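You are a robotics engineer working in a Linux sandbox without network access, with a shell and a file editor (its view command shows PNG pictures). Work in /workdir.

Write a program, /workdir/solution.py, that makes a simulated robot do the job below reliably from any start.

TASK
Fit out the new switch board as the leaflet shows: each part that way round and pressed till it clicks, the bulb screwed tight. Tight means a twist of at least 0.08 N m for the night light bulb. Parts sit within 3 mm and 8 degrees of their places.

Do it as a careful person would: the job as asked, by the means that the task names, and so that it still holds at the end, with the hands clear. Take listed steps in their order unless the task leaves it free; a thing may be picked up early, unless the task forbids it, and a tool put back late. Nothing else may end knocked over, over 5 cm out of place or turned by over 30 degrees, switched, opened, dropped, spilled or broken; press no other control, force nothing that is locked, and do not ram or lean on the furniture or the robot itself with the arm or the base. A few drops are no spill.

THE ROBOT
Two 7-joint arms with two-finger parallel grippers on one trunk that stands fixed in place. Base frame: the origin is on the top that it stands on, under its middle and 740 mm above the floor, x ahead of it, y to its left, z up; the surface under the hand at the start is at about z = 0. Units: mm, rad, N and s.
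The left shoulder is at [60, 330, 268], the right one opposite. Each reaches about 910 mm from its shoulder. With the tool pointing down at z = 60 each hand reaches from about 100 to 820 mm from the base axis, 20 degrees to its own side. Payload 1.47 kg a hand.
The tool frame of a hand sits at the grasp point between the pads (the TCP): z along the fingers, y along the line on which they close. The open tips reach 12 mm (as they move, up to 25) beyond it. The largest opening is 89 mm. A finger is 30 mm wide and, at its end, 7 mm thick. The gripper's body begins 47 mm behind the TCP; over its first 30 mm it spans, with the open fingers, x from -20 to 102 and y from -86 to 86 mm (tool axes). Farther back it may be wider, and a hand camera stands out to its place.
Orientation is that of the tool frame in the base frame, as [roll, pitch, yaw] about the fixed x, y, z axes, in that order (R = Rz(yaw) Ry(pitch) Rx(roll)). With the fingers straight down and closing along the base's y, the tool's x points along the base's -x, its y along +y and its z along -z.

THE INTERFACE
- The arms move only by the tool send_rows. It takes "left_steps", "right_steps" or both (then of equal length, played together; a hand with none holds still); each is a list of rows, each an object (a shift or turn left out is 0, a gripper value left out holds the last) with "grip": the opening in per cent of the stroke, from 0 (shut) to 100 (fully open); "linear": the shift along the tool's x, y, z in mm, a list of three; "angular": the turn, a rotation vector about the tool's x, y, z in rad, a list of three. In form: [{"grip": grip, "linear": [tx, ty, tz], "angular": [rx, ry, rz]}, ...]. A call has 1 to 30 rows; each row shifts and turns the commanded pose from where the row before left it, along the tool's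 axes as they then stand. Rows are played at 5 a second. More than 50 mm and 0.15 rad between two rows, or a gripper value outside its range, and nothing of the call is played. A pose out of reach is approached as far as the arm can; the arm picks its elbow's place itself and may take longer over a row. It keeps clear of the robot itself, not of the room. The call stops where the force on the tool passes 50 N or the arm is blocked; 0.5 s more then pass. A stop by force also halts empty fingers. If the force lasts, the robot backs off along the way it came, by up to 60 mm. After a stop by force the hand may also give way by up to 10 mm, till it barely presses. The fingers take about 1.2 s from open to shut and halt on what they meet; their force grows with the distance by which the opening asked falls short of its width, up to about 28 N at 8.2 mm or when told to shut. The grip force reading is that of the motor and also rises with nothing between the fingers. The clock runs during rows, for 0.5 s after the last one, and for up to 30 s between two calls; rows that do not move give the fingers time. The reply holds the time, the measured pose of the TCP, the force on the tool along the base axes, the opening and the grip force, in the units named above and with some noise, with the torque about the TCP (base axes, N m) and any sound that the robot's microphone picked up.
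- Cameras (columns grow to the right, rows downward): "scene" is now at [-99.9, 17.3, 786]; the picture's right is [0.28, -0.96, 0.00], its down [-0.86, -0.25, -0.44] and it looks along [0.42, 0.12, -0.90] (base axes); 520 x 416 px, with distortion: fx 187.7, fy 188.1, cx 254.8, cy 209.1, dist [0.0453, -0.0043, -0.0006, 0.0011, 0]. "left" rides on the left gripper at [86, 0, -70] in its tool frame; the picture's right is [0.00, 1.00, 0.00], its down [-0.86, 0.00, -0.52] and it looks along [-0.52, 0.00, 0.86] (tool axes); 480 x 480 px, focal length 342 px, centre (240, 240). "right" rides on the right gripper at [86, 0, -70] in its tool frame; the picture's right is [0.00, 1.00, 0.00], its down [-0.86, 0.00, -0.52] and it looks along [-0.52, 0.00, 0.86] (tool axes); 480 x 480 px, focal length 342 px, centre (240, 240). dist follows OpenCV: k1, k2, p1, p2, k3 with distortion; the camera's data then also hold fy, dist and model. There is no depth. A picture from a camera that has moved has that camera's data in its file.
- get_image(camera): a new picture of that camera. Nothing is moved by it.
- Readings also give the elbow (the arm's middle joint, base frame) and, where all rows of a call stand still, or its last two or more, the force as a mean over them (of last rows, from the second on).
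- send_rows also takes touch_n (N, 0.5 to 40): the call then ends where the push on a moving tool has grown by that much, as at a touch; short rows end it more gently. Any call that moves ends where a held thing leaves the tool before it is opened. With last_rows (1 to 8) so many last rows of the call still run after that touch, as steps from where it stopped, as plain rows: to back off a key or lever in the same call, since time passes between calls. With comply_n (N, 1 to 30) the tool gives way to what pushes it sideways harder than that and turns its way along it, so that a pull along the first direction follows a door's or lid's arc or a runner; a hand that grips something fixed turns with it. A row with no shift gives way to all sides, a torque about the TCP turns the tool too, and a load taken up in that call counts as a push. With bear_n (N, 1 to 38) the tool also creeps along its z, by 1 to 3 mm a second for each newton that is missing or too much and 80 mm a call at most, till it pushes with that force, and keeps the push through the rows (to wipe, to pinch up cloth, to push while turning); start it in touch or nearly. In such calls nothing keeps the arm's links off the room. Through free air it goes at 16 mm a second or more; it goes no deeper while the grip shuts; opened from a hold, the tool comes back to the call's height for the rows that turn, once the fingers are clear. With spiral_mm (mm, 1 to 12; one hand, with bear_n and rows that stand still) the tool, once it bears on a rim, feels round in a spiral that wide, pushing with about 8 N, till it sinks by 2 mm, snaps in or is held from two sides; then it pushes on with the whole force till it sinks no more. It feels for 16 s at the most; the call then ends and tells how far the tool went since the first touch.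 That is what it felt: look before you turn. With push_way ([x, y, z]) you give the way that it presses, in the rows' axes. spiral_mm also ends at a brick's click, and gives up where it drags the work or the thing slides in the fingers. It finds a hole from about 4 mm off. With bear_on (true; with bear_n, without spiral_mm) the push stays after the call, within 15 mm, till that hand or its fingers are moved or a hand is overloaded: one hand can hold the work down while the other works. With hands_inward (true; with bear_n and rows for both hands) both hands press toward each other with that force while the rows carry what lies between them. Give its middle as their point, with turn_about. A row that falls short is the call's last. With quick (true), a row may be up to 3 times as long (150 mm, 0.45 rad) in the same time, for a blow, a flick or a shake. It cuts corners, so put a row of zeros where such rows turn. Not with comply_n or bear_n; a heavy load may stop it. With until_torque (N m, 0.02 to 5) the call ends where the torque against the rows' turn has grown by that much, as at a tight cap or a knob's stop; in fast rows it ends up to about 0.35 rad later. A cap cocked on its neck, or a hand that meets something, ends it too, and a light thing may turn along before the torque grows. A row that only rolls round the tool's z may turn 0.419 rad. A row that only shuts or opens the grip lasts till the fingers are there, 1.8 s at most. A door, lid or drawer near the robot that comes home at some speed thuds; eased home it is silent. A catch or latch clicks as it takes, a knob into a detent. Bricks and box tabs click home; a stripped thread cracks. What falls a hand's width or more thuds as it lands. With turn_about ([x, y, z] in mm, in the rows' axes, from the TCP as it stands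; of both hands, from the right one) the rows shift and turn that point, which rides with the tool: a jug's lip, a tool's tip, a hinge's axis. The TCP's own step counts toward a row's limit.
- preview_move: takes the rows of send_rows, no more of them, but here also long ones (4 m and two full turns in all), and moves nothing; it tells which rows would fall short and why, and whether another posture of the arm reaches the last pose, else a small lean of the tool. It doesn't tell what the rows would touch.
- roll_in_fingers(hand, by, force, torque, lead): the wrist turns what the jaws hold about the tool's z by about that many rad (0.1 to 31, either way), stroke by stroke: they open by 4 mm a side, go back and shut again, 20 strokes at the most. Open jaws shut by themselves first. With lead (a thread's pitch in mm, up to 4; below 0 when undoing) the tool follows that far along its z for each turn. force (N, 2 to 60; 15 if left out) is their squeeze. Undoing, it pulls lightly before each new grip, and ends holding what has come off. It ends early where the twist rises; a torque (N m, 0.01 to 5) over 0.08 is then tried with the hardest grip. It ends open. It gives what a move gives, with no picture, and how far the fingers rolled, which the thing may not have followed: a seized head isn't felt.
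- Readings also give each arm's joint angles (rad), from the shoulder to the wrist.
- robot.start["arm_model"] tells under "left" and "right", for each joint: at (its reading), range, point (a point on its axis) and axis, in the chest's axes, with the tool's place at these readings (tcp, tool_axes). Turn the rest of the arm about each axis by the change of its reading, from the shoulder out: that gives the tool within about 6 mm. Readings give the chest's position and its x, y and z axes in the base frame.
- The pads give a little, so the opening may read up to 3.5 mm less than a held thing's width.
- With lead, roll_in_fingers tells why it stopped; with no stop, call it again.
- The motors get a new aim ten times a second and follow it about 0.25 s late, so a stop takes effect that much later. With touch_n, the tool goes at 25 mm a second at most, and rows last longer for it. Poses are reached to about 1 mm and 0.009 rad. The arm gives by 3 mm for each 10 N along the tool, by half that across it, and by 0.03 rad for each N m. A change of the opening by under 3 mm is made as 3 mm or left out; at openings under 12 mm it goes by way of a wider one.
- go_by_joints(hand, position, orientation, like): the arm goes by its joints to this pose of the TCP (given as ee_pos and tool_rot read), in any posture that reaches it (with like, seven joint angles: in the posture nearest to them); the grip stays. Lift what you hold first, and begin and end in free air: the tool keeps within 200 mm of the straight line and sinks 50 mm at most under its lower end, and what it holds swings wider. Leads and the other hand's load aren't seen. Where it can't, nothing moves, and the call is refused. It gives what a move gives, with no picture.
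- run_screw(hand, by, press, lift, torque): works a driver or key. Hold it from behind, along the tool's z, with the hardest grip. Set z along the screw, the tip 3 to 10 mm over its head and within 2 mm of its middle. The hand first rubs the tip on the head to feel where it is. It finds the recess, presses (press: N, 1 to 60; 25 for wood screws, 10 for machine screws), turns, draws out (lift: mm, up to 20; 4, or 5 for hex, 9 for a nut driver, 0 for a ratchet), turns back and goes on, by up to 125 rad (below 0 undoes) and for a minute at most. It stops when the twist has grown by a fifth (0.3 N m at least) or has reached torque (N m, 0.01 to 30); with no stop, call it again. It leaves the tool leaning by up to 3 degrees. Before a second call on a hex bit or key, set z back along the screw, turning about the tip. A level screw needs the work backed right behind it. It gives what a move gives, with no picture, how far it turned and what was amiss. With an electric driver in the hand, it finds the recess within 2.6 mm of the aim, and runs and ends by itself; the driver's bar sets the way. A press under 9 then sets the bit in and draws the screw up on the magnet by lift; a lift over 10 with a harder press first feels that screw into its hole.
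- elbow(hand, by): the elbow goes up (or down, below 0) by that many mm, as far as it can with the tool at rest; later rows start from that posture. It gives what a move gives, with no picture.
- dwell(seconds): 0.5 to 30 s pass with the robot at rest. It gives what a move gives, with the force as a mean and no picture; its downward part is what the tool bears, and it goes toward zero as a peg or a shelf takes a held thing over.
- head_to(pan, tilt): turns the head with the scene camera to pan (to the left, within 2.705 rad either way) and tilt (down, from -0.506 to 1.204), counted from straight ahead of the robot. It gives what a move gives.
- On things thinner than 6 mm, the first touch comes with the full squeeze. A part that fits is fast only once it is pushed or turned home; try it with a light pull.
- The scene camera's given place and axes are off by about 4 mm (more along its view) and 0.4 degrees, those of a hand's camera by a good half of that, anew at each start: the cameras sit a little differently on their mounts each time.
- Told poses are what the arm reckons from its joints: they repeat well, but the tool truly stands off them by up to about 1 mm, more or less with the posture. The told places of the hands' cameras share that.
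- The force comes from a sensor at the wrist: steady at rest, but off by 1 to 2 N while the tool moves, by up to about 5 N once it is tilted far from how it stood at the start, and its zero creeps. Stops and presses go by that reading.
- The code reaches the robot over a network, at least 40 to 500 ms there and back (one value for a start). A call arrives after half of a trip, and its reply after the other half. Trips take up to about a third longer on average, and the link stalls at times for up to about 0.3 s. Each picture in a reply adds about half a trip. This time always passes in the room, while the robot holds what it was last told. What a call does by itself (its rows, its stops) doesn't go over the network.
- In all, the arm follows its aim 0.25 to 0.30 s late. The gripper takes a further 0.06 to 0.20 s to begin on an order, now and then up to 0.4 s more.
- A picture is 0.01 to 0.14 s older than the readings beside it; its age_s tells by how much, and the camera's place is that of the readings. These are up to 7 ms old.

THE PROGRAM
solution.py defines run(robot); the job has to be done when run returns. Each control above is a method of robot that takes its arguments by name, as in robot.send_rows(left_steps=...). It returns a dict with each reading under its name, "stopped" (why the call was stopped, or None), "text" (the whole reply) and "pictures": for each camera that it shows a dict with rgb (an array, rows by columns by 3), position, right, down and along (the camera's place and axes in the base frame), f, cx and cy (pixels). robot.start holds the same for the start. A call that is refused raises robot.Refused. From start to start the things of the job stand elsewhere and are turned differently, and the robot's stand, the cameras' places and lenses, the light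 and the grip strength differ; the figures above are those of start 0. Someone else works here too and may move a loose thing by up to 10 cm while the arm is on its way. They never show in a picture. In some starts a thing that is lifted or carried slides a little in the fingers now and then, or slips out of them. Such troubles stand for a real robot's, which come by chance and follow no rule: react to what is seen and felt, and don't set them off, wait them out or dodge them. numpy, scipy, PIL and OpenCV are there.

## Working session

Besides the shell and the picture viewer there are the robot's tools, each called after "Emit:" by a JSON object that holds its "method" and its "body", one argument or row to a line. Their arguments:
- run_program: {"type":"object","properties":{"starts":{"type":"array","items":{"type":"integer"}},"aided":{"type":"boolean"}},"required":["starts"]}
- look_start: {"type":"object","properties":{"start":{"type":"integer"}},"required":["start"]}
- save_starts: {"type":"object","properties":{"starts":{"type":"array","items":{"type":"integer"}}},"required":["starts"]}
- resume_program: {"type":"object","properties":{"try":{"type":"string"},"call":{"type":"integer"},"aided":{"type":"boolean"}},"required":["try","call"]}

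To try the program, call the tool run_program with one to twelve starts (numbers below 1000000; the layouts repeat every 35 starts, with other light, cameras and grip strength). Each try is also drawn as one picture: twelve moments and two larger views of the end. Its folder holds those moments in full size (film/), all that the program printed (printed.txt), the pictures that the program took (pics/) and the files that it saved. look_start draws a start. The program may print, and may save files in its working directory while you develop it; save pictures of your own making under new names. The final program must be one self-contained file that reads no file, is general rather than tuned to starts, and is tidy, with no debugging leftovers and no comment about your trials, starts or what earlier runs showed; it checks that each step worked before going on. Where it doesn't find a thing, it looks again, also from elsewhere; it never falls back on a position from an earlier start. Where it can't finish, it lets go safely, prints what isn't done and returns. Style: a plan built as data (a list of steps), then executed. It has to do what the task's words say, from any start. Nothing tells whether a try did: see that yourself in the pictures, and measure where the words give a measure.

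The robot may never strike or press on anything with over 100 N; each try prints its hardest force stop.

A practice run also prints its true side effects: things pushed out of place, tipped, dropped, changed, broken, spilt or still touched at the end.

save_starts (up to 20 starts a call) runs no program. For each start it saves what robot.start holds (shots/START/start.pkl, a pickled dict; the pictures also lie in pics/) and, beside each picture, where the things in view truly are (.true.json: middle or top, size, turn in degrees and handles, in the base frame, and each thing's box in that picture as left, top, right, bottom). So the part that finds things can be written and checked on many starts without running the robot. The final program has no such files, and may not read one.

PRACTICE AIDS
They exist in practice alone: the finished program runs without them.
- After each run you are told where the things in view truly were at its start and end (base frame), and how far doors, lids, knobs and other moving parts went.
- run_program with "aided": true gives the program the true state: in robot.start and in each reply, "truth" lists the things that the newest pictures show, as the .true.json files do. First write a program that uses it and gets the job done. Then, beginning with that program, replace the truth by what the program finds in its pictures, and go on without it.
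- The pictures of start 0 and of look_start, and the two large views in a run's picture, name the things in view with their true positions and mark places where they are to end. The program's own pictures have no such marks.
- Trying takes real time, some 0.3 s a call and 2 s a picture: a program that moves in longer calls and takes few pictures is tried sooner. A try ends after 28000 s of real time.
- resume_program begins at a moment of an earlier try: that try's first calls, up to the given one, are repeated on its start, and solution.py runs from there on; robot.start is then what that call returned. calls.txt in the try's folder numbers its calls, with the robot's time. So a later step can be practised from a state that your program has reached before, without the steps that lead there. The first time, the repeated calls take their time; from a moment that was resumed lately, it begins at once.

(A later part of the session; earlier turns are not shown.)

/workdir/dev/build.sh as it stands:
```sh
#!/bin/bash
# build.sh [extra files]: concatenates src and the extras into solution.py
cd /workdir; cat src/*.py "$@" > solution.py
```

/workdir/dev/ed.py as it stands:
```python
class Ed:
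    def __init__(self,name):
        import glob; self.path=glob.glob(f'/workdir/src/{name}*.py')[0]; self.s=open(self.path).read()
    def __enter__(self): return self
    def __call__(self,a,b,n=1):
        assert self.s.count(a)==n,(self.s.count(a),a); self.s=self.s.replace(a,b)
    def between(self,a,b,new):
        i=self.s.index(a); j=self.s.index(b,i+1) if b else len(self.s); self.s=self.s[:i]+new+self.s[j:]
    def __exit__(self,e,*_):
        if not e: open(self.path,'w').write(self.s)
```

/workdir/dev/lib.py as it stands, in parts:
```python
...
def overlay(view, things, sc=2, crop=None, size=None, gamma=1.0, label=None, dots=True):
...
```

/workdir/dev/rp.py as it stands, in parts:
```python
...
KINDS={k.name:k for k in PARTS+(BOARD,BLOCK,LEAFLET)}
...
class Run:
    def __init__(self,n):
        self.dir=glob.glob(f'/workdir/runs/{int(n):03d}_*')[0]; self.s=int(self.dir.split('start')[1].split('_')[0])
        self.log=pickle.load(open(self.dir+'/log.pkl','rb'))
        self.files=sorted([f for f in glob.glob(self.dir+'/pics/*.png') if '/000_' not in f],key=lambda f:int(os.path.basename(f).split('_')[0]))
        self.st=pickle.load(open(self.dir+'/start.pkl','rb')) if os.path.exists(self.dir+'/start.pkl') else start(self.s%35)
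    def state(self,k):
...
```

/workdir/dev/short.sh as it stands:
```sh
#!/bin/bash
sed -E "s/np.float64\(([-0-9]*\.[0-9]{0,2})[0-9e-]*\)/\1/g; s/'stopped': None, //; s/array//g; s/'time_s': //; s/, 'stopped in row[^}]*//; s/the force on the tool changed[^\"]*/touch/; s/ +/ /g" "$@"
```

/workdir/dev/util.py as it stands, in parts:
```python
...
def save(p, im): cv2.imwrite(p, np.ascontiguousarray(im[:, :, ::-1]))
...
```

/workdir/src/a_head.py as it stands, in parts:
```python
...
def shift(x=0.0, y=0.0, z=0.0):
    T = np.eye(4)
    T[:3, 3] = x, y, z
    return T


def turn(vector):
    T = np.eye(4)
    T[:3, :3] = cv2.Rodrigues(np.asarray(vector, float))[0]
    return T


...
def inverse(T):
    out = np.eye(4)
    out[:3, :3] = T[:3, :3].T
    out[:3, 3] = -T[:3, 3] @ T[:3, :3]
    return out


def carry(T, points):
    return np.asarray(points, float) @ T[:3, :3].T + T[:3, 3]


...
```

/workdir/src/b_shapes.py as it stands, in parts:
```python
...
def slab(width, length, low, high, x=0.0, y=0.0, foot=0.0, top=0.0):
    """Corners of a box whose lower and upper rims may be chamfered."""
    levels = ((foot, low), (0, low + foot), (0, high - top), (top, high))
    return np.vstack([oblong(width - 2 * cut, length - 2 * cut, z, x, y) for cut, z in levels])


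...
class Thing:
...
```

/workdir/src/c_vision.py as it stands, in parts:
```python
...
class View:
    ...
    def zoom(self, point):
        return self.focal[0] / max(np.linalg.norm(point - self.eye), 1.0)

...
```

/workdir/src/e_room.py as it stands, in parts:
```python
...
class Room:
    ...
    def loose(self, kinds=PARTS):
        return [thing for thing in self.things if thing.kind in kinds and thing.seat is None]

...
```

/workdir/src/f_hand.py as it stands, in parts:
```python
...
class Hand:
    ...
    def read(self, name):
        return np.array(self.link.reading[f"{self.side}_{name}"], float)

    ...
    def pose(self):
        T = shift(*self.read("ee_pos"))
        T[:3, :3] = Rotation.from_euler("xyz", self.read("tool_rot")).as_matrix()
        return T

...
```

View /workdir/v/a.png

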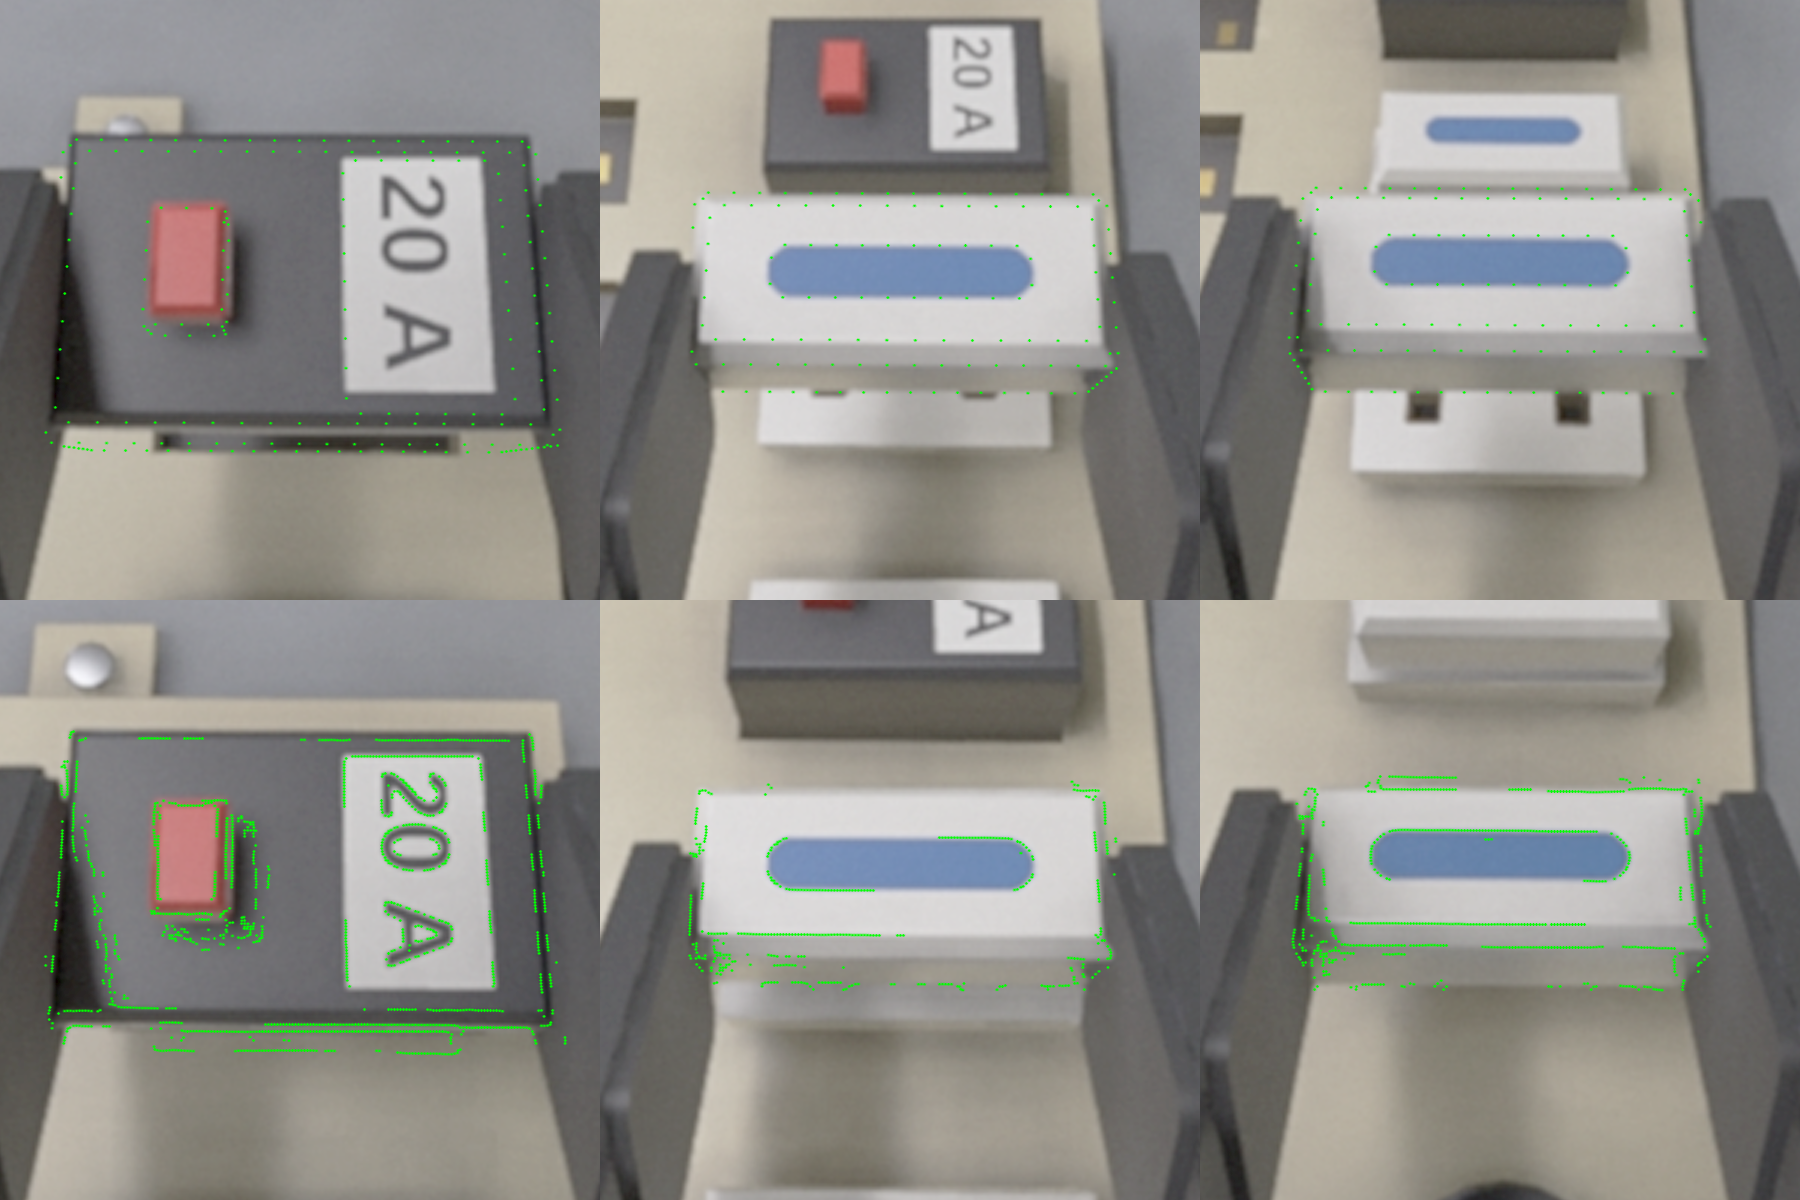

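```bash
cd /workdir/dev; cat > e1.py <<'EOF'
from ed import Ed
with Ed('c_') as e:
    e("keep = (abs(offset) < 0.3) & (contrast > view.faint) & (share < 1)","keep = (abs(offset) <= 0.5) & (contrast > 1.5 * view.faint) & (share < 1)")
with Ed('b_') as e:
    e('slab(34, 56, 0, 38, foot=2, top=2)','slab(34, 56, 0, 38, foot=2, top=1.2)')
EOF
python3 e1.py; ./build.sh dev/wrap.py
```

```text
(no output)
```

Emit:
{"method": "run_program", "body": {
  "starts": [0,1,3,5],
  "aided": true
}}

```text
start 0: the program ran to its end; ended at 1652 s after 527 calls; force stops 1, the hardest at 57 N; side effects: none; picture: runs/013_start0/film.png
truly, at the start (base frame, mm): small circuit breaker middle [405.0, 500.0, 17.0], turned 24.0 degrees; fuse carrier middle [796.0, 228.0, 10.0], turned 7.0 degrees; fuse carrier middle [603.0, 409.0, 10.0], turned 157.0 degrees; switch module middle [433.0, 589.0, 12.0], turned 84.0 degrees; switch module middle [775.0, 397.0, 12.0], turned 176.0 degrees; socket module middle [316.0, 396.0, 15.0], turned 49.0 degrees; fan speed module middle [205.0, 65.0, 21.0], turned -40.0 degrees; face frame middle [59.0, -123.0, 8.0], turned -142.0 degrees; fan speed knob middle [274.0, 20.0, 9.0], turned 156.0 degrees; night light bulb middle [574.0, 459.0, 12.0], turned 66.0 degrees; switch board leaflet middle [519.0, -115.0, 133.0], turned -130.0 degrees; parts block middle [686.0, 225.0, 12.0], turned -160.0 degrees
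truly, at the end (base frame, mm): small circuit breaker middle [462.0, 228.0, 34.0], turned -135.0 degrees; fuse carrier middle [389.0, 156.0, 41.0], turned 45.0 degrees; fuse carrier middle [436.0, 203.0, 37.0], turned -135.0 degrees; switch module middle [578.0, 341.0, 17.0], turned 60.0 degrees; switch module middle [578.0, 626.0, 17.0], turned -60.0 degrees; socket module middle [316.0, 396.0, 15.0], turned 49.0 degrees; fan speed module middle [205.0, 65.0, 21.0], turned -40.0 degrees; face frame middle [59.0, -123.0, 8.0], turned -142.0 degrees; fan speed knob middle [272.0, 17.0, 9.0], turned 155.0 degrees; night light bulb middle [574.0, 459.0, 12.0], turned 66.0 degrees; parts block middle [686.0, 225.0, 12.0], turned -160.0 degrees; switch board leaflet middle [519.0, -115.0, 133.0], turned -130.0 degrees
...................................................................................................................................................................................................................................................................................................................................................................................................................................................................................................................................................................................................................................................................................................................................................................................................................................................................................................................................................................................................................................................................................................................................................................................................................................................................................................................................................................................................................................................................................................................................................................................................................................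................................................................................................................................................................................................................................................................................................................................................................................................................................................................................................................................................................................................................................................................................................................................................................................................................................................................................................................................................................

start 1: the program ran to its end; ended at 1235 s after 390 calls; force stops 0; side effects: none; picture: runs/013_start1/film.png
truly, at the start (base frame, mm): small circuit breaker middle [712.0, 334.0, 17.0], turned -154.0 degrees; fuse carrier middle [493.0, 363.0, 10.0], turned -162.0 degrees; fuse carrier middle [608.0, 348.0, 10.0], turned -41.0 degrees; switch module middle [416.0, 466.0, 12.0], turned -155.0 degrees; switch module middle [363.0, 385.0, 12.0], turned 120.0 degrees; socket module middle [400.0, 18.0, 15.0], turned -176.0 degrees; fan speed module middle [176.0, 204.0, 21.0], turned -85.0 degrees; face frame middle [246.0, -147.0, 8.0], turned 165.0 degrees; fan speed knob middle [134.0, 113.0, 9.0], turned -105.0 degrees; night light bulb middle [556.0, 316.0, 12.0], turned -124.0 degrees; switch board leaflet middle [638.0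, 1.0, 133.0], turned -143.0 degrees; parts block middle [592.0, 418.0, 12.0], turned -134.0 degrees
truly, at the end (base frame, mm): small circuit breaker middle [462.0, 228.0, 34.0], turned -135.0 degrees; fuse carrier middle [423.0, 189.0, 41.0], turned -135.0 degrees; fuse carrier middle [390.0, 156.0, 42.0], turned -135.0 degrees; switch module middle [373.0, 253.0, 27.0], turned -135.0 degrees; switch module middle [403.0, 283.0, 27.0], turned -135.0 degrees; socket module middle [334.0, 214.0, 25.0], turned -135.0 degrees; fan speed module middle [288.0, 168.0, 31.0], turned -135.0 degrees; face frame middle [246.0, -147.0, 8.0], turned 165.0 degrees; fan speed knob middle [288.0, 168.0, 49.0], turned -134.0 degrees; night light bulb middle [344.0, 111.0, 54.0], turned -141.0 degrees; switch board leaflet middle [638.0, 1.0, 133.0], turned -143.0 degrees; parts block middle [592.0, 418.0, 12.0], turned -134.0 degrees
...................................................................................................................................................................................................................................................................................................................................................................................................................................................................................................................................................................................................................................................................................................................................................................................................................................................................................................................................................................................................................................................................................................................................................................................................................................................................................................................................................................................................................................................................................................................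................................................................................................................................................................................................................................................................................................................................................................................................................................................................................................................................................................................................................................................................................................................................................................................................................................................................................................................................................................................................................................................................................

start 3: the program ran to its end; ended at 2627 s after 684 calls; force stops 0; side effects: none; picture: runs/013_start3/film.png
truly, at the start (base frame, mm): small circuit breaker middle [453.0, 372.0, 17.0], turned -28.0 degrees; fuse carrier middle [683.0, 269.0, 10.0], turned 168.0 degrees; fuse carrier middle [553.0, 152.0, 10.0], turned 5.0 degrees; switch module middle [517.0, 426.0, 12.0], turned -64.0 degrees; switch module middle [249.0, 271.0, 12.0], turned 94.0 degrees; socket module middle [350.0, 371.0, 15.0], turned -173.0 degrees; fan speed module middle [167.0, 104.0, 21.0], turned 138.0 degrees; face frame middle [193.0, -105.0, 8.0], turned 47.0 degrees; fan speed knob middle [425.0, 16.0, 9.0], turned -101.0 degrees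; night light bulb middle [632.0, 536.0, 12.0], turned 7.0 degrees; switch board leaflet middle [612.0, -25.0, 133.0], turned -134.0 degrees; parts block middle [622.0, 325.0, 12.0], turned -135.0 degrees
truly, at the end (base frame, mm): small circuit breaker middle [462.0, 228.0, 34.0], turned -135.0 degrees; fuse carrier middle [438.0, 206.0, 37.0], turned 45.0 degrees; fuse carrier middle [423.0, 189.0, 41.0], turned 45.0 degrees; switch module middle [403.0, 283.0, 28.0], turned -135.0 degrees; switch module middle [373.0, 253.0, 27.0], turned -135.0 degrees; socket module middle [334.0, 214.0, 25.0], turned -135.0 degrees; fan speed module middle [288.0, 168.0, 31.0], turned -135.0 degrees; face frame middle [193.0, -105.0, 8.0], turned 47.0 degrees; fan speed knob middle [288.0, 168.0, 49.0], turned -134.0 degrees; night light bulb middle [344.0, 111.0, 54.0], turned 12.0 degrees; switch board leaflet middle [612.0, -25.0, 133.0], turned -134.0 degrees; parts block middle [622.0, 325.0, 12.0], turned -135.0 degrees
................................................................................................................................................................................................................................................................................................................................................................................................................................................................................................................................................................................................................................................................................................................................................................................................................................................................................................................................................................................................................................................................................................................................................................................................................................................................................................................................................................................................................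...................................................................................................................................................................................................................................................................................................................................................................................................................................................................................................................................................................................................................................................................................................................................................................................................................................................................................................................................................................................................................................................................................................................................................................................

start 5: the program ran to its end; ended at 1707 s after 434 calls; force stops 0; side effects: none; picture: runs/013_start5/film.png
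truly, at the start (base frame, mm): small circuit breaker middle [533.0, 474.0, 17.0], turned -111.0 degrees; fuse carrier middle [238.0, 292.0, 10.0], turned 93.0 degrees; fuse carrier middle [571.0, 234.0, 10.0], turned -21.0 degrees; switch module middle [391.0, 342.0, 12.0], turned 133.0 degrees; switch module middle [632.0, 492.0, 12.0], turned -174.0 degrees; socket module middle [479.0, 167.0, 15.0], turned 105.0 degrees; fan speed module middle [159.0, 73.0, 21.0], turned 77.0 degrees; face frame middle [157.0, -72.0, 8.0], turned -135.0 degrees; fan speed knob middle [230.0, -104.0, 9.0], turned 82.0 degrees; night light bulb middle [334.0, 405.0, 12.0], turned 91.0 degrees; switch board leaflet middle [508.0, -71.0, 133.0], turned -129.0 degrees; parts block middle [552.0, 325.0, 12.0], turned -135.0 degrees
truly, at the end (base frame, mm): small circuit breaker middle [391.0, 228.0, 34.0], turned -135.0 degrees; fuse carrier middle [352.0, 189.0, 42.0], turned -135.0 degrees; fuse carrier middle [319.0, 156.0, 41.0], turned -135.0 degrees; switch module middle [303.0, 253.0, 27.0], turned -135.0 degrees; switch module middle [332.0, 283.0, 27.0], turned -135.0 degrees; socket module middle [264.0, 214.0, 25.0], turned -135.0 degrees; fan speed module middle [217.0, 168.0, 31.0], turned -135.0 degrees; face frame middle [157.0, -72.0, 8.0], turned -135.0 degrees; fan speed knob middle [217.0, 168.0, 49.0], turned -135.0 degrees; night light bulb middle [274.0, 111.0, 54.0], turned -107.0 degrees; switch board leaflet middle [508.0, -71.0, 133.0], turned -129.0 degrees; parts block middle [552.0, 325.0, 12.0], turned -135.0 degrees
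................................................................................................................................................................................................................................................................................................................................................................................................................................................................................................................................................................................................................................................................................................................................................................................................................................................................................................................................................................................................................................................................................................................................................................................................................................................................................................................................................................................................................................................................................................................................................................................................................................................................................................................................................................................................................................................................................................................................................................................................................................................................................................................................................................................................................................................................................................................................................................................................................................................................................................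...................................................................................................
```

```bash
cd /workdir; for d in runs/01[3-6]*; do echo $d; grep -E "^[a-zA-Z]|agree|stands|<height|HEARD|<press|<plan_move" $d/printed.txt | dev/short.sh | cut -c1-130; done | head -150
```

```text
runs/013_start0
 <plan_move Move left cost5.5 w56 open70/70 lean38/52 
 agree 0.39 0.77 [ 1.2 -0. -4.9] [ 0. -2.6 0. ]deg 1163
 agree 0.76 0.76 [ 0.2 -0. 0.2] [ 0. -0.2 0. ]deg 1163
 <height_over -0.79 
 <height_over -0.79 
 #40 t86 l send 6 {'bear_n': 24, 'comply_n': 3} [451.5 218.4 53.1] F [-1.2 -0.7 21.3] w 56.1 HEARD snap 
 <plan_move Move left cost3.4 w48 open62/62 lean15/15 
 <plan_move Move left cost6.3 w48 open62/62 lean52/38 
 agree 0.57 0.62 [-0.4 0.2 -0.6] [-0. -2.2 -0. ]deg 1015
 agree 0.63 0.67 [ 0.3 0.1 -0.5] [ 0. -2.6 0. ]deg 1015
 <height_over 10.22 
 <height_over 10.22 
 stands Rating(score=-18.53, edges=0.40, colours=-0.13, shown=1.0) [ 0.7 -1.1 -0.5] [-0.2 -0.3 0. ]deg
fit the left fuse carrier: the fuse carrier does not stand in its seat
 <plan_move Move left cost5.0 w34 open48/48 lean0/0 
 <plan_move Move left cost6.2 w48 open62/62 lean52/38 
 agree 0.59 0.61 [-0.5 0.2 -0.2] [ 0. -0.3 -0. ]deg 946
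 agree 0.62 0.65 [ 0.1 0. -0.3] [ 0. -0.7 0. ]deg 946
 <height_over 9.88 
 <height_over 9.88 
 stands Rating(score=-100.27, edges=0.27, colours=-0.32, shown=1.0) [-1.5 0.2 12.7] [-0. 0.7 -0.2]deg
fit the left fuse carrier: the fuse carrier does not stand in its seat
fit the left fuse carrier: the fuse carrier is nowhere to be seen
FAILED fit the left fuse carrier
 <plan_move Move right cost11.6 w48 open62/62 lean57/52 
 agree 0.35 0.62 [ 0.1 0. -1.4] [-0. -2.3 0. ]deg 1151
 agree 0.62 0.63 [ 0.1 -0.1 0. ] [ 0. 1. -0.]deg 1151
 <height_over 9.25 
 <height_over 9.25 
 stands Rating(score=31.75, edges=0.41, colours=0.16, shown=1.0) [-0.6 -1.1 9.2] [-0.9 0.6 0.1]deg
fit the right fuse carrier: the fuse carrier does not stand in its seat
 <plan_move Move right cost6.9 w48 open62/62 lean63/45 
 agree 0.62 0.63 [0.1 0.1 0.2] [0. 0.7 0. ]deg 1126
 agree 0.66 0.67 [0.3 0. 0. ] [ 0. -0.3 -0. ]deg 1126
 <height_over 3.65 
 <height_over 3.65 
 stands Rating(score=323.50, edges=0.85, colours=0.94, shown=1.0) [ 0.1 -0.1 2. ] [-0.2 -0. -0.2]deg
 #342 t969 r send 6 {'bear_n': 24, 'comply_n': 3} [389.6 156. 82.6] F [ 0.2 -1.5 0.7] w 0.0 HEARD snap STOP stopped in row 6 (righ
 <press -1.31 
 <plan_move Move left cost5.9 w40 open54/54 lean50/38 
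 <plan_move Move left cost5.8 w40 open54/54 lean52/38 
fit the left switch module: the switch module is nowhere to be seen
fit the left switch module: the switch module is nowhere to be seen
fit the left switch module: the switch module is nowhere to be seen
FAILED fit the left switch module
fit the right switch module: the switch module is nowhere to be seen
fit the right switch module: the switch module is nowhere to be seen
fit the right switch module: the switch module is nowhere to be seen
FAILED fit the right switch module
Not done: fit the right switch module; fit the socket module; fit the fan speed module; fit the face frame; fit the fan speed knob
runs/013_start1
 <plan_move Move left cost6.8 w56 open70/70 lean52/38 
 agree 0.60 0.61 [-0.2 0. 0. ] [0. 0.3 0. ]deg 1544
 agree 0.61 0.62 [-0. 0. 0.] [ 0. 0.2 -0. ]deg 1544
 <height_over -0.93 
 <height_over -0.93 
 #43 t92 l send 6 {'bear_n': 24, 'comply_n': 3} [453.9 220.6 57.9] F [-2.4 1.7 23.3] w 56.2 HEARD snap 
 <plan_move Move left cost7.7 w48 open62/62 lean53/38 
 agree 0.61 0.62 [-0.2 0. -0.1] [0. 0.3 0. ]deg 1005
 agree 0.63 0.64 [ 0.2 0. -0.2] [-0. -0.6 0. ]deg 1005
 <height_over 3.54 
 <height_over 3.54 
 #71 t154 l send 6 {'bear_n': 24, 'comply_n': 3} [408.7 174.6 61.5] F [-1.2 1.2 21.5] w 48.0 HEARD snap 
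 <plan_move Move left cost6.4 w48 open62/62 lean30/60 
 agree 0.73 0.73 [-0.1 0. -0. ] [0. 0.2 0. ]deg 1201
 agree 0.73 0.73 [-0.1 0. -0.1] [0. 0.1 0. ]deg 1201
 <height_over 3.59 
 <height_over 3.59 
 #94 t221 l send 6 {'bear_n': 24, 'comply_n': 3} [374.7 140.6 60.6] F [-1.5 2.4 26.3] w 48.0 HEARD snap 
 <plan_move Move left cost9.5 w40 open54/54 lean60/30 
 agree 0.59 0.67 [-0.5 0. -0. ] [-0. 1.2 -0. ]deg 1122
 agree 0.59 0.66 [-0.3 0. -0. ] [ 0. 1.1 -0. ]deg 1122
 <height_over 3.71 
 <height_over 3.71 
 #121 t269 l send 6 {'bear_n': 24, 'comply_n': 3} [392.4 272.1 51.4] F [-1.4 1.9 24.9] w 40.2 HEARD snap 
 <plan_move Move left cost10.3 w40 open54/48 lean38/52 
 agree 0.67 0.68 [-0.1 -0. -0.4] [-0. 0.3 0. ]deg 1302
 agree 0.66 0.67 [-0.1 -0.1 -0.4] [-0. 0.2 -0. ]deg 1302
 <height_over 4.14 
 <height_over 4.14 
 #147 t315 l send 6 {'bear_n': 24, 'comply_n': 3} [358.9 238.9 50.1] F [-2. 0.5 24.2] w 40.2 HEARD snap 
 <plan_move Move left cost3.2 w40 open54/54 lean0/0 
 agree 0.74 0.74 [-0.1 -0. -0. ] [0. 0.1 0. ]deg 1402
 agree 0.72 0.73 [-0.1 -0. -0. ] [-0. 0.2 0. ]deg 1402
 <height_over 5.34 
 <height_over 5.34 
 #173 t356 l send 6 {'bear_n': 24, 'comply_n': 3} [334.7 214.7 49.9] F [ 0.8 0. 13.5] w 40.2 HEARD snap 
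 <plan_move Move left cost4.4 w40 open54/54 lean0/0 
 agree 0.65 0.65 [-0.2 0. 0.1] [ 0. 0.1 -0. ]deg 1487
 agree 0.70 0.70 [-0.3 0. 0.1] [ 0. 0.2 -0. ]deg 1487
 <height_over 5.65 
 <height_over 5.65 
 #199 t403 l send 6 {'bear_n': 30, 'comply_n': 3} [288.5 168.3 50.3] F [-1.9 3. 29. ] w 40.2 HEARD snap 
fit the face frame: go_by_joints was refused: it found no way there; nothing moved
fit the face frame: the face frame is nowhere to be seen
fit the face frame: the face frame is nowhere to be seen
FAILED fit the face frame
 <plan_move Move left cost3.7 w25 open39/39 lean0/0 
 agree 0.61 0.61 [-0.3 -0.2 -0.3] [-0. 0.1 -0. ]deg 652
 agree 0.61 0.62 [-0.3 -0.2 -0.3] [-0. 0.1 -0. ]deg 652
 <height_over -1.91 
 <height_over -1.91 
 stands Rating(score=157.83, edges=0.81, colours=0.91, shown=1.0) [1.6 0.2 1.2] [ 0.2 -0.7 0.1]deg
 #319 t1015 l send 6 {'bear_n': 32, 'comply_n': 3} [288.4 167.8 81.6] F [-3.1 1. 32. ] w 0.0 HEARD snap 
 <press -1.98 
 <plan_move Move left cost4.2 w56 open70/70 lean2/2 
 <plan_move Move left cost6.5 w24 open38/38 lean32/60 
 agree 0.43 0.34 [-9.5 0.3 1.9] [0. 7.9 0. ]deg 1435
 agree 0.41 0.33 [-6.4 0.4 1.2] [ 0. 4.8 -0. ]deg 1435
 <height_over -1.21 
 stands Rating(score=89.36, edges=0.63, colours=0.94, shown=0.96) [-0.1 2. -0.5] [ 0.6 0.3 -0. ]deg
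 stands Rating(score=445.33, edges=0.81, colours=0.71, shown=0.82) [ 1.1 0.2 -0.8] [ 1. -0.8 -0. ]deg
 stands Rating(score=315.47, edges=0.85, colours=0.80, shown=1.0) [ 0.8 0.6 -1.5] [ 0.1 0. -0. ]deg
 stands Rating(score=363.75, edges=0.85, colours=0.85, shown=1.0) [ 0.2 0.7 -0.5] [ 0.5 1. -0. ]deg
 stands Rating(score=234.94, edges=0.78, colours=0.54, shown=0.78) [-0.7 -0.4 -2.7] [ 0.1 0.3 -0. ]deg
 stands Rating(score=231.47, edges=0.77, colours=0.50, shown=0.79) [ 0.8 -0.4 -1.3] [-0.2 -0.6 -0.1]deg
 stands Rating(score=356.06, edges=0.81, colours=0.84, shown=0.87) [-0.6 0.2 -1.4] [ 0.2 0.4 -0.1]deg
 stands Rating(score=119.35, edges=0.67, colours=0.12, shown=0.66) [1.3 0.2 0.1] [ 0. -0.6 0. ]deg
 stands Rating(score=153.26, edges=0.84, colours=0.73, shown=1.0) [1.4 0.6 2.8] [ 0.3 -0.6 0. ]deg
 stands Rating(score=85.73, edges=0.65, colours=0.97, shown=1.0) [ 1.7 -0.3 2.1] [-0.2 -0.4 0. ]deg
The switch board is fitted out.
runs/013_start3
 <plan_move Move left cost7.1 w56 open70/70 lean30/60 
fit the circuit breaker: the fingers did not close squarely on the circuit breaker
 <plan_move Move left cost5.5 w56 open70/70 lean38/52 
 agree 0.82 0.83 [ 0.4 -0. 0. ] [ 0. -0.6 0. ]deg 1899
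 agree 0.83 0.83 [ 0.5 -0. 0. ] [ 0. -0.7 -0. ]deg 1899
 <height_over -1.73 
 <height_over -1.73 
 #54 t141 l send 6 {'bear_n': 30, 'comply_n': 3} [452.2 219.2 49. ] F [-2.2 0.4 30. ] w 56.1 HEARD snap 
 <plan_move Move left cost10.3 w48 open56/62 lean30/60 
 agree 0.34 0.60 [-9.7 0.2 0.7] [-0. 17.3 0. ]deg 1212
 agree 0.58 0.58 [ 0. -0. -0.4] [-0. -0.1 -0. ]deg 1212
 <height_over 11.02 
 <height_over 2.15 
 stands Rating(score=42.70, edges=0.46, colours=0.11, shown=1.0) [ 0. -2.5 0.1] [-0.1 0.3 -0.1]deg
fit the left fuse carrier: the fuse carrier does not stand in its seat
 <plan_move Move left cost14.5 w48 open62/62 lean38/53 
 agree 0.72 0.73 [ 1.2 -0.1 -0. ] [ 0. -0.1 -0. ]deg 1128
 agree 0.65 0.57 [ 5.7 -0.2 -0.3] [-0. 2.3 0. ]deg 1128
 <height_over 5.02 
 <height_over 5.02 
 stands Rating(score=328.25, edges=0.89, colours=0.84, shown=1.0) [-0. 0.7 2.2] [ 1.1 -0.2 0.1]deg
 #125 t315 l send 6 {'bear_n': 24, 'comply_n': 3} [422.6 188.6 81.6] F [-1.9 -0.5 21.8] w 0.0 HEARD snap 
 <press -1.45 
fit the right fuse carrier: there is no clear way for the left arm
fit the right fuse carrier: the fuse carrier is nowhere to be seen
fit the right fuse carrier: the fuse carrier is nowhere to be seen
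FAILED fit the right fuse carrier
```

```bash
cd /workdir; for d in runs/013_start3 runs/013_start5; do echo $d; grep -E "^[a-zA-Z]|agree|<press|<plan_move" $d/printed.txt | dev/short.sh | cut -c1-100; done | tail -n +18; awk '/left fuse/{p=1} p' runs/013_start0/printed.txt | sed -n 28,100p | dev/short.sh | cut -c1-120 | grep -v "^ >"
```

```text
FAILED fit the right fuse carrier
fit the left switch module: go_by_joints was refused: it found no way there; nothing moved
 <plan_move Move left cost11.5 w40 open54/54 lean54/38 
 agree 0.80 0.70 [ 2.1 0. -1.6] [ 0. -8.2 -0. ]deg 861
 agree 0.80 0.71 [ 2.1 0.1 -1.6] [ 0. -8.2 0. ]deg 861
 <plan_move Move left cost10.0 w40 open54/54 lean60/30 
 agree 0.71 0.73 [-0.2 0. 0. ] [-0. 0.6 -0. ]deg 1158
 agree 0.75 0.77 [-0.1 0. 0. ] [0. 0.5 0. ]deg 1158
 <plan_move Move left cost4.0 w40 open54/54 lean15/15 
 agree 0.65 0.65 [-0.1 0. -0.1] [ 0. -0. -0.]deg 1435
 agree 0.68 0.69 [0.2 0. 0. ] [ 0. -0.1 -0. ]deg 1435
 <plan_move Move left cost3.9 w40 open54/54 lean15/15 
 agree 0.67 0.67 [-0.4 -0. 0.1] [-0. 0.3 0. ]deg 1395
 agree 0.69 0.69 [-0.2 -0. 0.1] [ 0. 0.1 -0. ]deg 1395
fit the face frame: the face frame is nowhere to be seen
fit the face frame: the face frame is nowhere to be seen
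fit the face frame: the face frame is nowhere to be seen
FAILED fit the face frame
 <plan_move Move left cost3.2 w25 open39/39 lean0/0 
 agree 0.87 0.87 [-0. 0.1 -0. ] [ 0.1 0.1 -0. ]deg 531
 agree 0.88 0.88 [-0. 0. -0.] [0. 0. 0.]deg 531
 <press -1.52 
 <plan_move Move left cost4.4 w24 open38/38 lean32/60 
 agree 0.48 0.48 [-0.2 -0. 0. ] [ 0. 0.2 -0. ]deg 816
 agree 0.46 0.47 [ 0.1 -0. -0.1] [-0. -0.1 -0. ]deg 816
The switch board is fitted out.
runs/013_start5
 <plan_move Move left cost5.6 w56 open70/70 lean38/53 
 agree 0.88 0.88 [ 0.2 -0. -0. ] [-0. -0.4 0. ]deg 1997
 agree 0.87 0.87 [ 0.2 -0. -0.1] [-0. -0.4 0. ]deg 1997
 <plan_move Move left cost7.4 w48 open62/62 lean52/38 
 agree 0.61 0.61 [-0.4 -0.1 -0.2] [ 0. -0.8 -0. ]deg 1170
 agree 0.65 0.67 [ 0.3 -0.1 -0.1] [ 0. -0.3 0. ]deg 1170
 <plan_move Move left cost7.1 w48 open62/62 lean30/60 
 agree 0.77 0.78 [-0. 0. -0.] [-0. -0.1 0. ]deg 1585
 agree 0.78 0.78 [ 0. 0. -0.1] [-0. -0.2 0. ]deg 1585
 <press -1.36 
 <plan_move Move left cost9.1 w40 open54/48 lean38/52 
 agree 0.73 0.74 [-0. -0. -0.2] [-0. 0.1 0. ]deg 1479
 agree 0.75 0.75 [ 0. -0. -0.1] [-0. 0. 0.]deg 1479
 <plan_move Move left cost10.4 w40 open48/54 lean60/30 
 agree 0.69 0.70 [-0.2 0. -0. ] [-0. 0.4 -0. ]deg 1399
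 agree 0.70 0.72 [-0.3 0. -0. ] [ 0. 0.6 -0. ]deg 1399
fit the socket module: go_by_joints was refused: it found no way there; nothing moved
 <plan_move Move left cost3.6 w40 open54/54 lean0/0 
 agree 0.75 0.76 [ 0.1 0. -0.1] [-0. -0.2 -0. ]deg 1539
 agree 0.75 0.76 [ 0.1 0. -0. ] [-0. -0.2 0. ]deg 1539
 <plan_move Move left cost3.8 w40 open54/54 lean0/0 
 agree 0.72 0.72 [-0.1 -0. -0. ] [0. 0.2 0. ]deg 1708
 agree 0.73 0.74 [-0.1 0. 0. ] [ 0. 0.1 -0. ]deg 1708
fit the face frame: the face frame is nowhere to be seen
fit the face frame: the face frame is nowhere to be seen
fit the face frame: the face frame is nowhere to be seen
FAILED fit the face frame
 <plan_move Move left cost3.3 w25 open39/39 lean0/0 
 agree 0.73 0.73 [-0. 0.1 -0.1] [-0.1 0. -0. ]deg 669
 agree 0.72 0.72 [-0. 0.1 -0. ] [0.2 0. 0. ]deg 669
 <press -1.78 
 <plan_move Move left cost5.2 w24 open38/38 lean32/60 
 agree 0.46 0.45 [-0.2 -0. 0.7] [0. 0.6 0. ]deg 726
 agree 0.44 0.43 [-0.3 -0. 0.8] [0. 0.6 0. ]deg 726
The switch board is fitted out.
 #52 t106 l send 1 {'grip': 0} [796.2 228.1 30. ] F [ 0.2 -0.1 -0.1] w 48.0 
 #53 pic19 left cpu0
 #54 t108 l send 1 {'touch_n': 15} [796.5 228.1 45.2] F [ 0.2 0.2 -0.9] w 48.0 
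 #55 t109 l send 2 [796.1 228.7 91.6] F [ 0.3 0.2 -0.6] w 48.0 
 #56 t112 l go_b [578. 625.1 93.7] F [-0.9 0. 0. ] w 48.0 
 #57 t115 l send 3 {'touch_n': 4} [578.4 624.4 31.3] F [-1.1 0.2 0.1] w 48.0 
 #58 t117 l send 1 {'grip': 70} [578.4 624.4 31.2] F [-1.1 0.2 0.2] w 62.0 
 #59 t118 l send 3 [577.7 624.1 92.7] F [-1.1 0.3 -0.5] w 62.0 
 <set_aside True 
 #60 t119 l go_b [586.4 624.1 107.7] F [-0.5 0.2 -0.1] w 62.0 
 #61 t121 l send 1 {'grip': 100} [586.5 624. 107.7] F [-0.4 0.2 0.1] w 88.7 
 #62 pic20 left cpu0
 refit fuse carrier e0.83 c0.83 s1.00
 <notice board [0. 0. 0.] [0. 0. 0.]deg
 + fuse_carrier@[577.5 624.6 10. ] up[1.0, 0.0, 0.0] yaw90 m0.82 z1.8
 <inspect fuse_carrier@[577.5 624.6 10. ] up[1.0, 0.0, 0.0] yaw90 m0.82 z1.8 
 <plan_move Move left cost6.3 w48 open62/62 lean52/38 
 #63 t127 l go_b [558.3 624.3 92.1] F [ 0.7 -0.7 -1.4] w 88.7 cpu3
 #64 pic21 left cpu0
 refit fuse carrier e0.80 c0.93 s1.00
 <confirm fuse_carrier@[578.7 624.6 7.4] up[1.0, 0.0, 0.0] yaw90 m0.82 z1.8
 #65 t129 l send 1 {'grip': 70} [558.4 624.3 92.1] F [ 0.6 -0.6 -1.6] w 62.0 
 #66 t129 l send 1 [560.2 624.7 78.9] F [ 0.8 -0.9 -1.7] w 62.0 
 #67 t132 l send 2 {'touch_n': 6.0} [559.9 624.1 27.6] F [ 0.5 -0.3 -1.1] w 62.0 
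 #68 t134 l send 1 {'grip': 0} [559.8 624. 27.5] F [ 0.6 -0.1 -1.2] w 48.0 
 #69 pic22 left cpu0
 #70 t136 l send 1 {'touch_n': 15} [559.7 624.1 41.8] F [ 0.9 -0.7 -1.8] w 48.0 
 #71 t137 l send 2 [559.4 624.2 88.8] F [ 1.1 -0.7 -2. ] w 48.0 
 REFUSED go_by_joints go_by_joints was refused: it found no way there; nothing moved
 #72 t140 l go_b [531.3 581.6 131.4] F [ 1. -0.8 -0.9] w 48.0 
 #73 t142 l go_b [319.8 340.2 117. ] F [-0.7 0.4 0.2] w 48.0 
 #74 t144 l go_b [437.3 204.5 123.6] F [-1.7 1.2 -0.3] w 48.0 
 #75 pic23 left cpu0
 agree 0.57 0.62 [-0.4 0.2 -0.6] [-0. -2.2 -0. ]deg 1015
 <see_hold [0. 0. 0.] [0. 0. 0.]deg
 refit board e0.87 c0.64 s0.67
 <see_seat [-1.6 -0.1 -0.6] [ 0. 0. -0.]deg
 #76 t148 l send 2 {'touch_n': 6.0} [435.7 203.3 81.4] F [-2. 0.9 -0.4] w 48.0 
 #77 pic24 left cpu0
 agree 0.63 0.67 [ 0.3 0.1 -0.5] [ 0. -2.6 0. ]deg 1015
 <see_hold [0. 0. 0.] [0. 0. 0.]deg
 refit board e0.94 c0.54 s0.44
 <see_seat [-0.2 0.3 0.3] [0. 0. 0.]deg
 #78 t149 l send 1 {'touch_n': 6.0} [435.9 203.5 77. ] F [-2.1 1.1 0.3] w 48.0 
 #79 t151 l send 6 {'bear_n': 8, 'comply_n': 3} [436.6 203.7 72. ] F [-2.9 2.2 7.7] w 48.0 
 #80 t153 l send 6 {'bear_n': 8, 'comply_n': 3} [436.6 203.7 72. ] F [-3. 2.1 7.6] w 48.0 
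 <height_over 10.22 
 <height_over 10.22 
 #81 t154 l send 6 {'bear_n': 16, 'comply_n': 3} [436.8 203.7 72. ] F [-2.9 1. 14.4] w 48.0 
 #82 t156 l send 6 {'bear_n': 24, 'comply_n': 3} [437.1 204.1 71.6] F [-4.5 0.7 23.4] w 48.0 
 #83 t158 l send 6 {'bear_n': 30, 'comply_n': 3} [437.2 204.2 71.5] F [-5.5 1.2 30.4] w 48.0 
 #84 t160 l send 1 {'grip': 70} [437.3 204.1 71.5] F [-2. 1.5 0. ] w 62.0 
 #85 t161 l send 3 [432.1 204. 121.2] F [-1.8 0.8 0.1] w 62.0 
 #86 t163 l go_b [422.2 189.4 146.1] F [-0.2 0.2 0.4] w 62.0 
 #87 t164 l send 1 {'grip': 100} [422.3 189.5 146.1] F [-0.4 0.3 -0.1] w 88.7 
 #88 pic25 left cpu0
```

```bash
cd /workdir/dev; python3 - <<'EOF'
s=open('rp.py').read()
s=s.replace("""self.dir=glob.glob(f'/workdir/runs/{int(n):03d}_*')[0]""","""n=str(n).split('.'); self.dir=glob.glob(f'/workdir/runs/{int(n[0]):03d}_'+('start'+n[1] if len(n)>1 else '*'))[0]""")
open('rp.py','w').write(s)
EOF
cat > t19.py <<'EOF'
from rp import *
P=np.array([(462,228),(423,189),(390,156),(403,283),(373,253),(334,214),(288,168),(288,168),(344,111)]); S=np.array([(-88,39.5),(-33,39.5),(14,39.5),(-85,-40.5),(-43,-40.5),(12,-40.5),(78,-40.5),(78,-40.5),(78,39.5)])-(0,2)
R=turn(-Z*.75*np.pi)[:2,:2]; print((P-S@R.T),(P-S@R.T).mean(0))
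for n in ('13.0','13.1','13.3','13.5'):
    r=Run(n); B=shift(373.2-70.7*(r.s==5),192.6,0)@turn(-Z*.75*np.pi); prev=None
    for k,e in enumerate(r.log):
        h=e['hands'].get(e['camera']); 
        if not h or h['load'] is None: prev=None; continue
        name,p,*_=e['things'][h['load']]; th=Thing(KINDS[name],p)
        c=[t for t in e['truth'] if name in t['name']]
        if not c: continue
        t=min(c,key=lambda t:math.dist(t['centre'],th.middle))
        bp=e['things'][0][1]
        if prev is None: print(); print(n,k+1,name[:9].ljust(9),'pick',(th.middle-t['centre']).round(1),end=' '); prev=0
        else:
            prev+=1
            if prev==2: print('part',((th.middle-t['centre'])@B[:3,:3]).round(1),'rel',(carry(inverse(bp),th.middle)-carry(inverse(B),t['centre'])).round(1),t['tilt'],end='')
EOF
python3 t19.py
```

```text
[[373.26 192.29]
 [373.15 192.18]
 [373.38 192.42]
 [372.95 192.84]
 [372.65 192.54]
 [372.54 192.43]
 [373.21 193.1 ]
 [373.21 193.1 ]
 [372.64 192.67]] [373.   192.62]

13.0 14 circuit b pick [-0.9  0.5 -0.8] part [-1.1  0.4 -0.8] rel [-0.3  1.1 -2. ] 0
13.0 19 fuse carr pick [ 0.3  0.1 -1.5] 
13.0 22 fuse carr pick [-0.3  0.6 -2.6] part [ 2.9 -0.4 -0.5] rel [ 1.9 -0.  -1.2] 0
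13.0 28 fuse carr pick [-0.1  0.6 -1.9] 
13.0 31 fuse carr pick [ 0.2 -0.2 -1.3] part [ 1.  -0.6 -1.4] rel [ 0.2 -0.  -2.2] 0
13.0 87 fuse carr pick [ 0.7  2.2 -0.2] part [-0.2 -0.3 -1.2] rel [ 1.   0.2 -2.4] 13
13.0 97 fuse carr pick [ 0.4  0.3 -1.1] part [-1.2 -0.7 -0.9] rel [ 0.1 -0.4 -1.8] 1
13.0 104 switch mo pick [-0.   0.2 -0.7] 
13.0 107 switch mo pick [-0.  -1.4  0.3] 
13.1 13 circuit b pick [ 0.5  0.1 -1.2] part [-1.1  0.2 -0.4] rel [-0.4  0.6 -1.7] 0
13.1 19 fuse carr pick [ 0.3  0.7 -0.9] part [-1.7  0.4 -1.1] rel [-1.   0.4 -1.9] 1
13.1 24 fuse carr pick [ 0.3  0.6 -0.1] part [-0.7  0.3  0.4] rel [ 0.1  0.5 -1.1] 0
13.1 29 switch mo pick [ 0.7 -0.1 -1. ] part [-1.3 -0.7 -1.3] rel [-1.8 -0.6 -2.7] 0
13.1 34 switch mo pick [-0.2  0.8 -0.2] part [-1.  -0.4 -0.2] rel [ 0.   0.1 -1.5] 0
13.1 39 socket mo pick [ 0.5 -0.1 -1.2] part [ 0.1 -0.2 -0.6] rel [-0.2  0.1 -2.1] 0
13.1 44 fan speed pick [ 0.3  0.5 -1.7] part [ 0.2 -0.6 -1.1] rel [ 0.8 -0.4 -2.3] 0
13.1 84 fan speed pick [ 0.3 -0.1 -1.4] part [-0.5  0.5 -1. ] rel [-0.8  0.2 -2.2] 0
13.1 92 night lig pick [ 0.3 -0.7  0.6] 
13.1 95 night lig pick [-0.9  0.3  0. ] part [ 0.2 -0.   0.4] rel [ 1.9  0.5 -1. ] 0
13.3 16 circuit b pick [-1.   0.4 -1.3] part [-0.5  0.1 -1.3] rel [ 0.1  0.5 -2.1] 0
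13.3 23 fuse carr pick [-0.2 -0.1 -1.7] part [ 7.  -0.4  0.7] rel [ 5.6 -0.2 -1. ] 20
13.3 29 fuse carr pick [-1.2 -0.9 -0.2] part [ 0.3  0.3 -0.8] rel [-0.6  0.6 -1.6] 0
13.3 122 switch mo pick [-0.9  0.1 -1.4] part [-1.  -1.1 -1. ] rel [-1.8 -0.5 -1.8] 1
13.3 128 switch mo pick [ 0.3  0.4 -0.9] part [ 0.6 -0.3 -0.9] rel [-0.   0.3 -2. ] 0
13.3 133 socket mo pick [-0.4 -0.1 -1.1] part [-0.3 -0.6 -1.6] rel [-0.1 -0.3 -2.7] 0
13.3 138 fan speed pick [-0.5  0.6 -1.6] part [-0.4 -0.3 -0.8] rel [ 0.1 -0.2 -1.7] 0
13.3 195 fan speed pick [-1.5  0.2 -0.4] part [ 0.4 -2.  -0.1] rel [ 0.2 -0.5 -0.6] 0
13.3 201 night lig pick [ 0.4 -1.8 -0.2] part [-0.4  0.1  1.4] rel [-2.4  1.2 -0.1] 0
13.5 13 circuit b pick [ 0.6  0.4 -0.7] part [-0.6 -0.4 -1.3] rel [-0.5 -0.2 -2.4] 0
13.5 19 fuse carr pick [ 0.1 -0.3 -0.5] part [-0.4  0.1 -0.5] rel [ 0.6  0.2 -1.1] 0
13.5 24 fuse carr pick [-0.1 -0.  -1.1] part [-0.8  0.6 -0.5] rel [-0.5  0.8 -1.4] 0
13.5 31 switch mo pick [ 0.5  0.2 -0.2] part [-0.5  0.3 -0.3] rel [-0.2  0.4 -1.9] 0
13.5 36 switch mo pick [ 0.9 -0.  -1.5] part [-1.2 -0.1 -1.5] rel [-0.8  0.3 -2.9] 0
13.5 42 socket mo pick [ 0.3 -0.1 -0.9] part [-0.3  0.7 -0.6] rel [-0.6  0.8 -1.9] 0
13.5 47 fan speed pick [ 0.1  0.6 -0.7] part [-0.2 -0.2 -1. ] rel [-0.3 -0.  -2.3] 0
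13.5 106 fan speed pick [ 0.4 -0.1 -0.8] part [ 0.4 -0.8 -0.7] rel [ 0.8 -0.4 -2.4] 0
13.5 112 night lig pick [ 0.2 -0.3  0.1] part [ 0.4  0.3 -0.6] rel [ 1.   0.5 -1.3] 0
```

```bash
cd /workdir/dev; cat > t18.py <<'EOF'
from rp import *
ims=[]
for a in sys.argv[1:]:
  n,ks=a.split(':'); r=Run(n)
  for k in map(int,ks.split(',')):
    f,v=r.state(k); th=f.hand.load or min(f.room.loose(),key=lambda t:math.dist(t.middle,f.hand.pose[:3,3])); z=v.zoom(th.middle)
    ims.append(overlay(v,[th],round(8.5/z*32/max(th.kind.shape.radius,20)),th.middle,600,gamma=.8,label=f'{n}:{k}'))
while len(ims)%3: ims.append(ims[0]*0)
Image.fromarray(np.vstack([np.hstack(ims[i:i+3]) for i in range(0,len(ims),3)])).save('../v/a.png')
EOF
python3 t18.py 13.0:20,21,22 13.3:23,24 13.1:29
```

```text
(no output)
```

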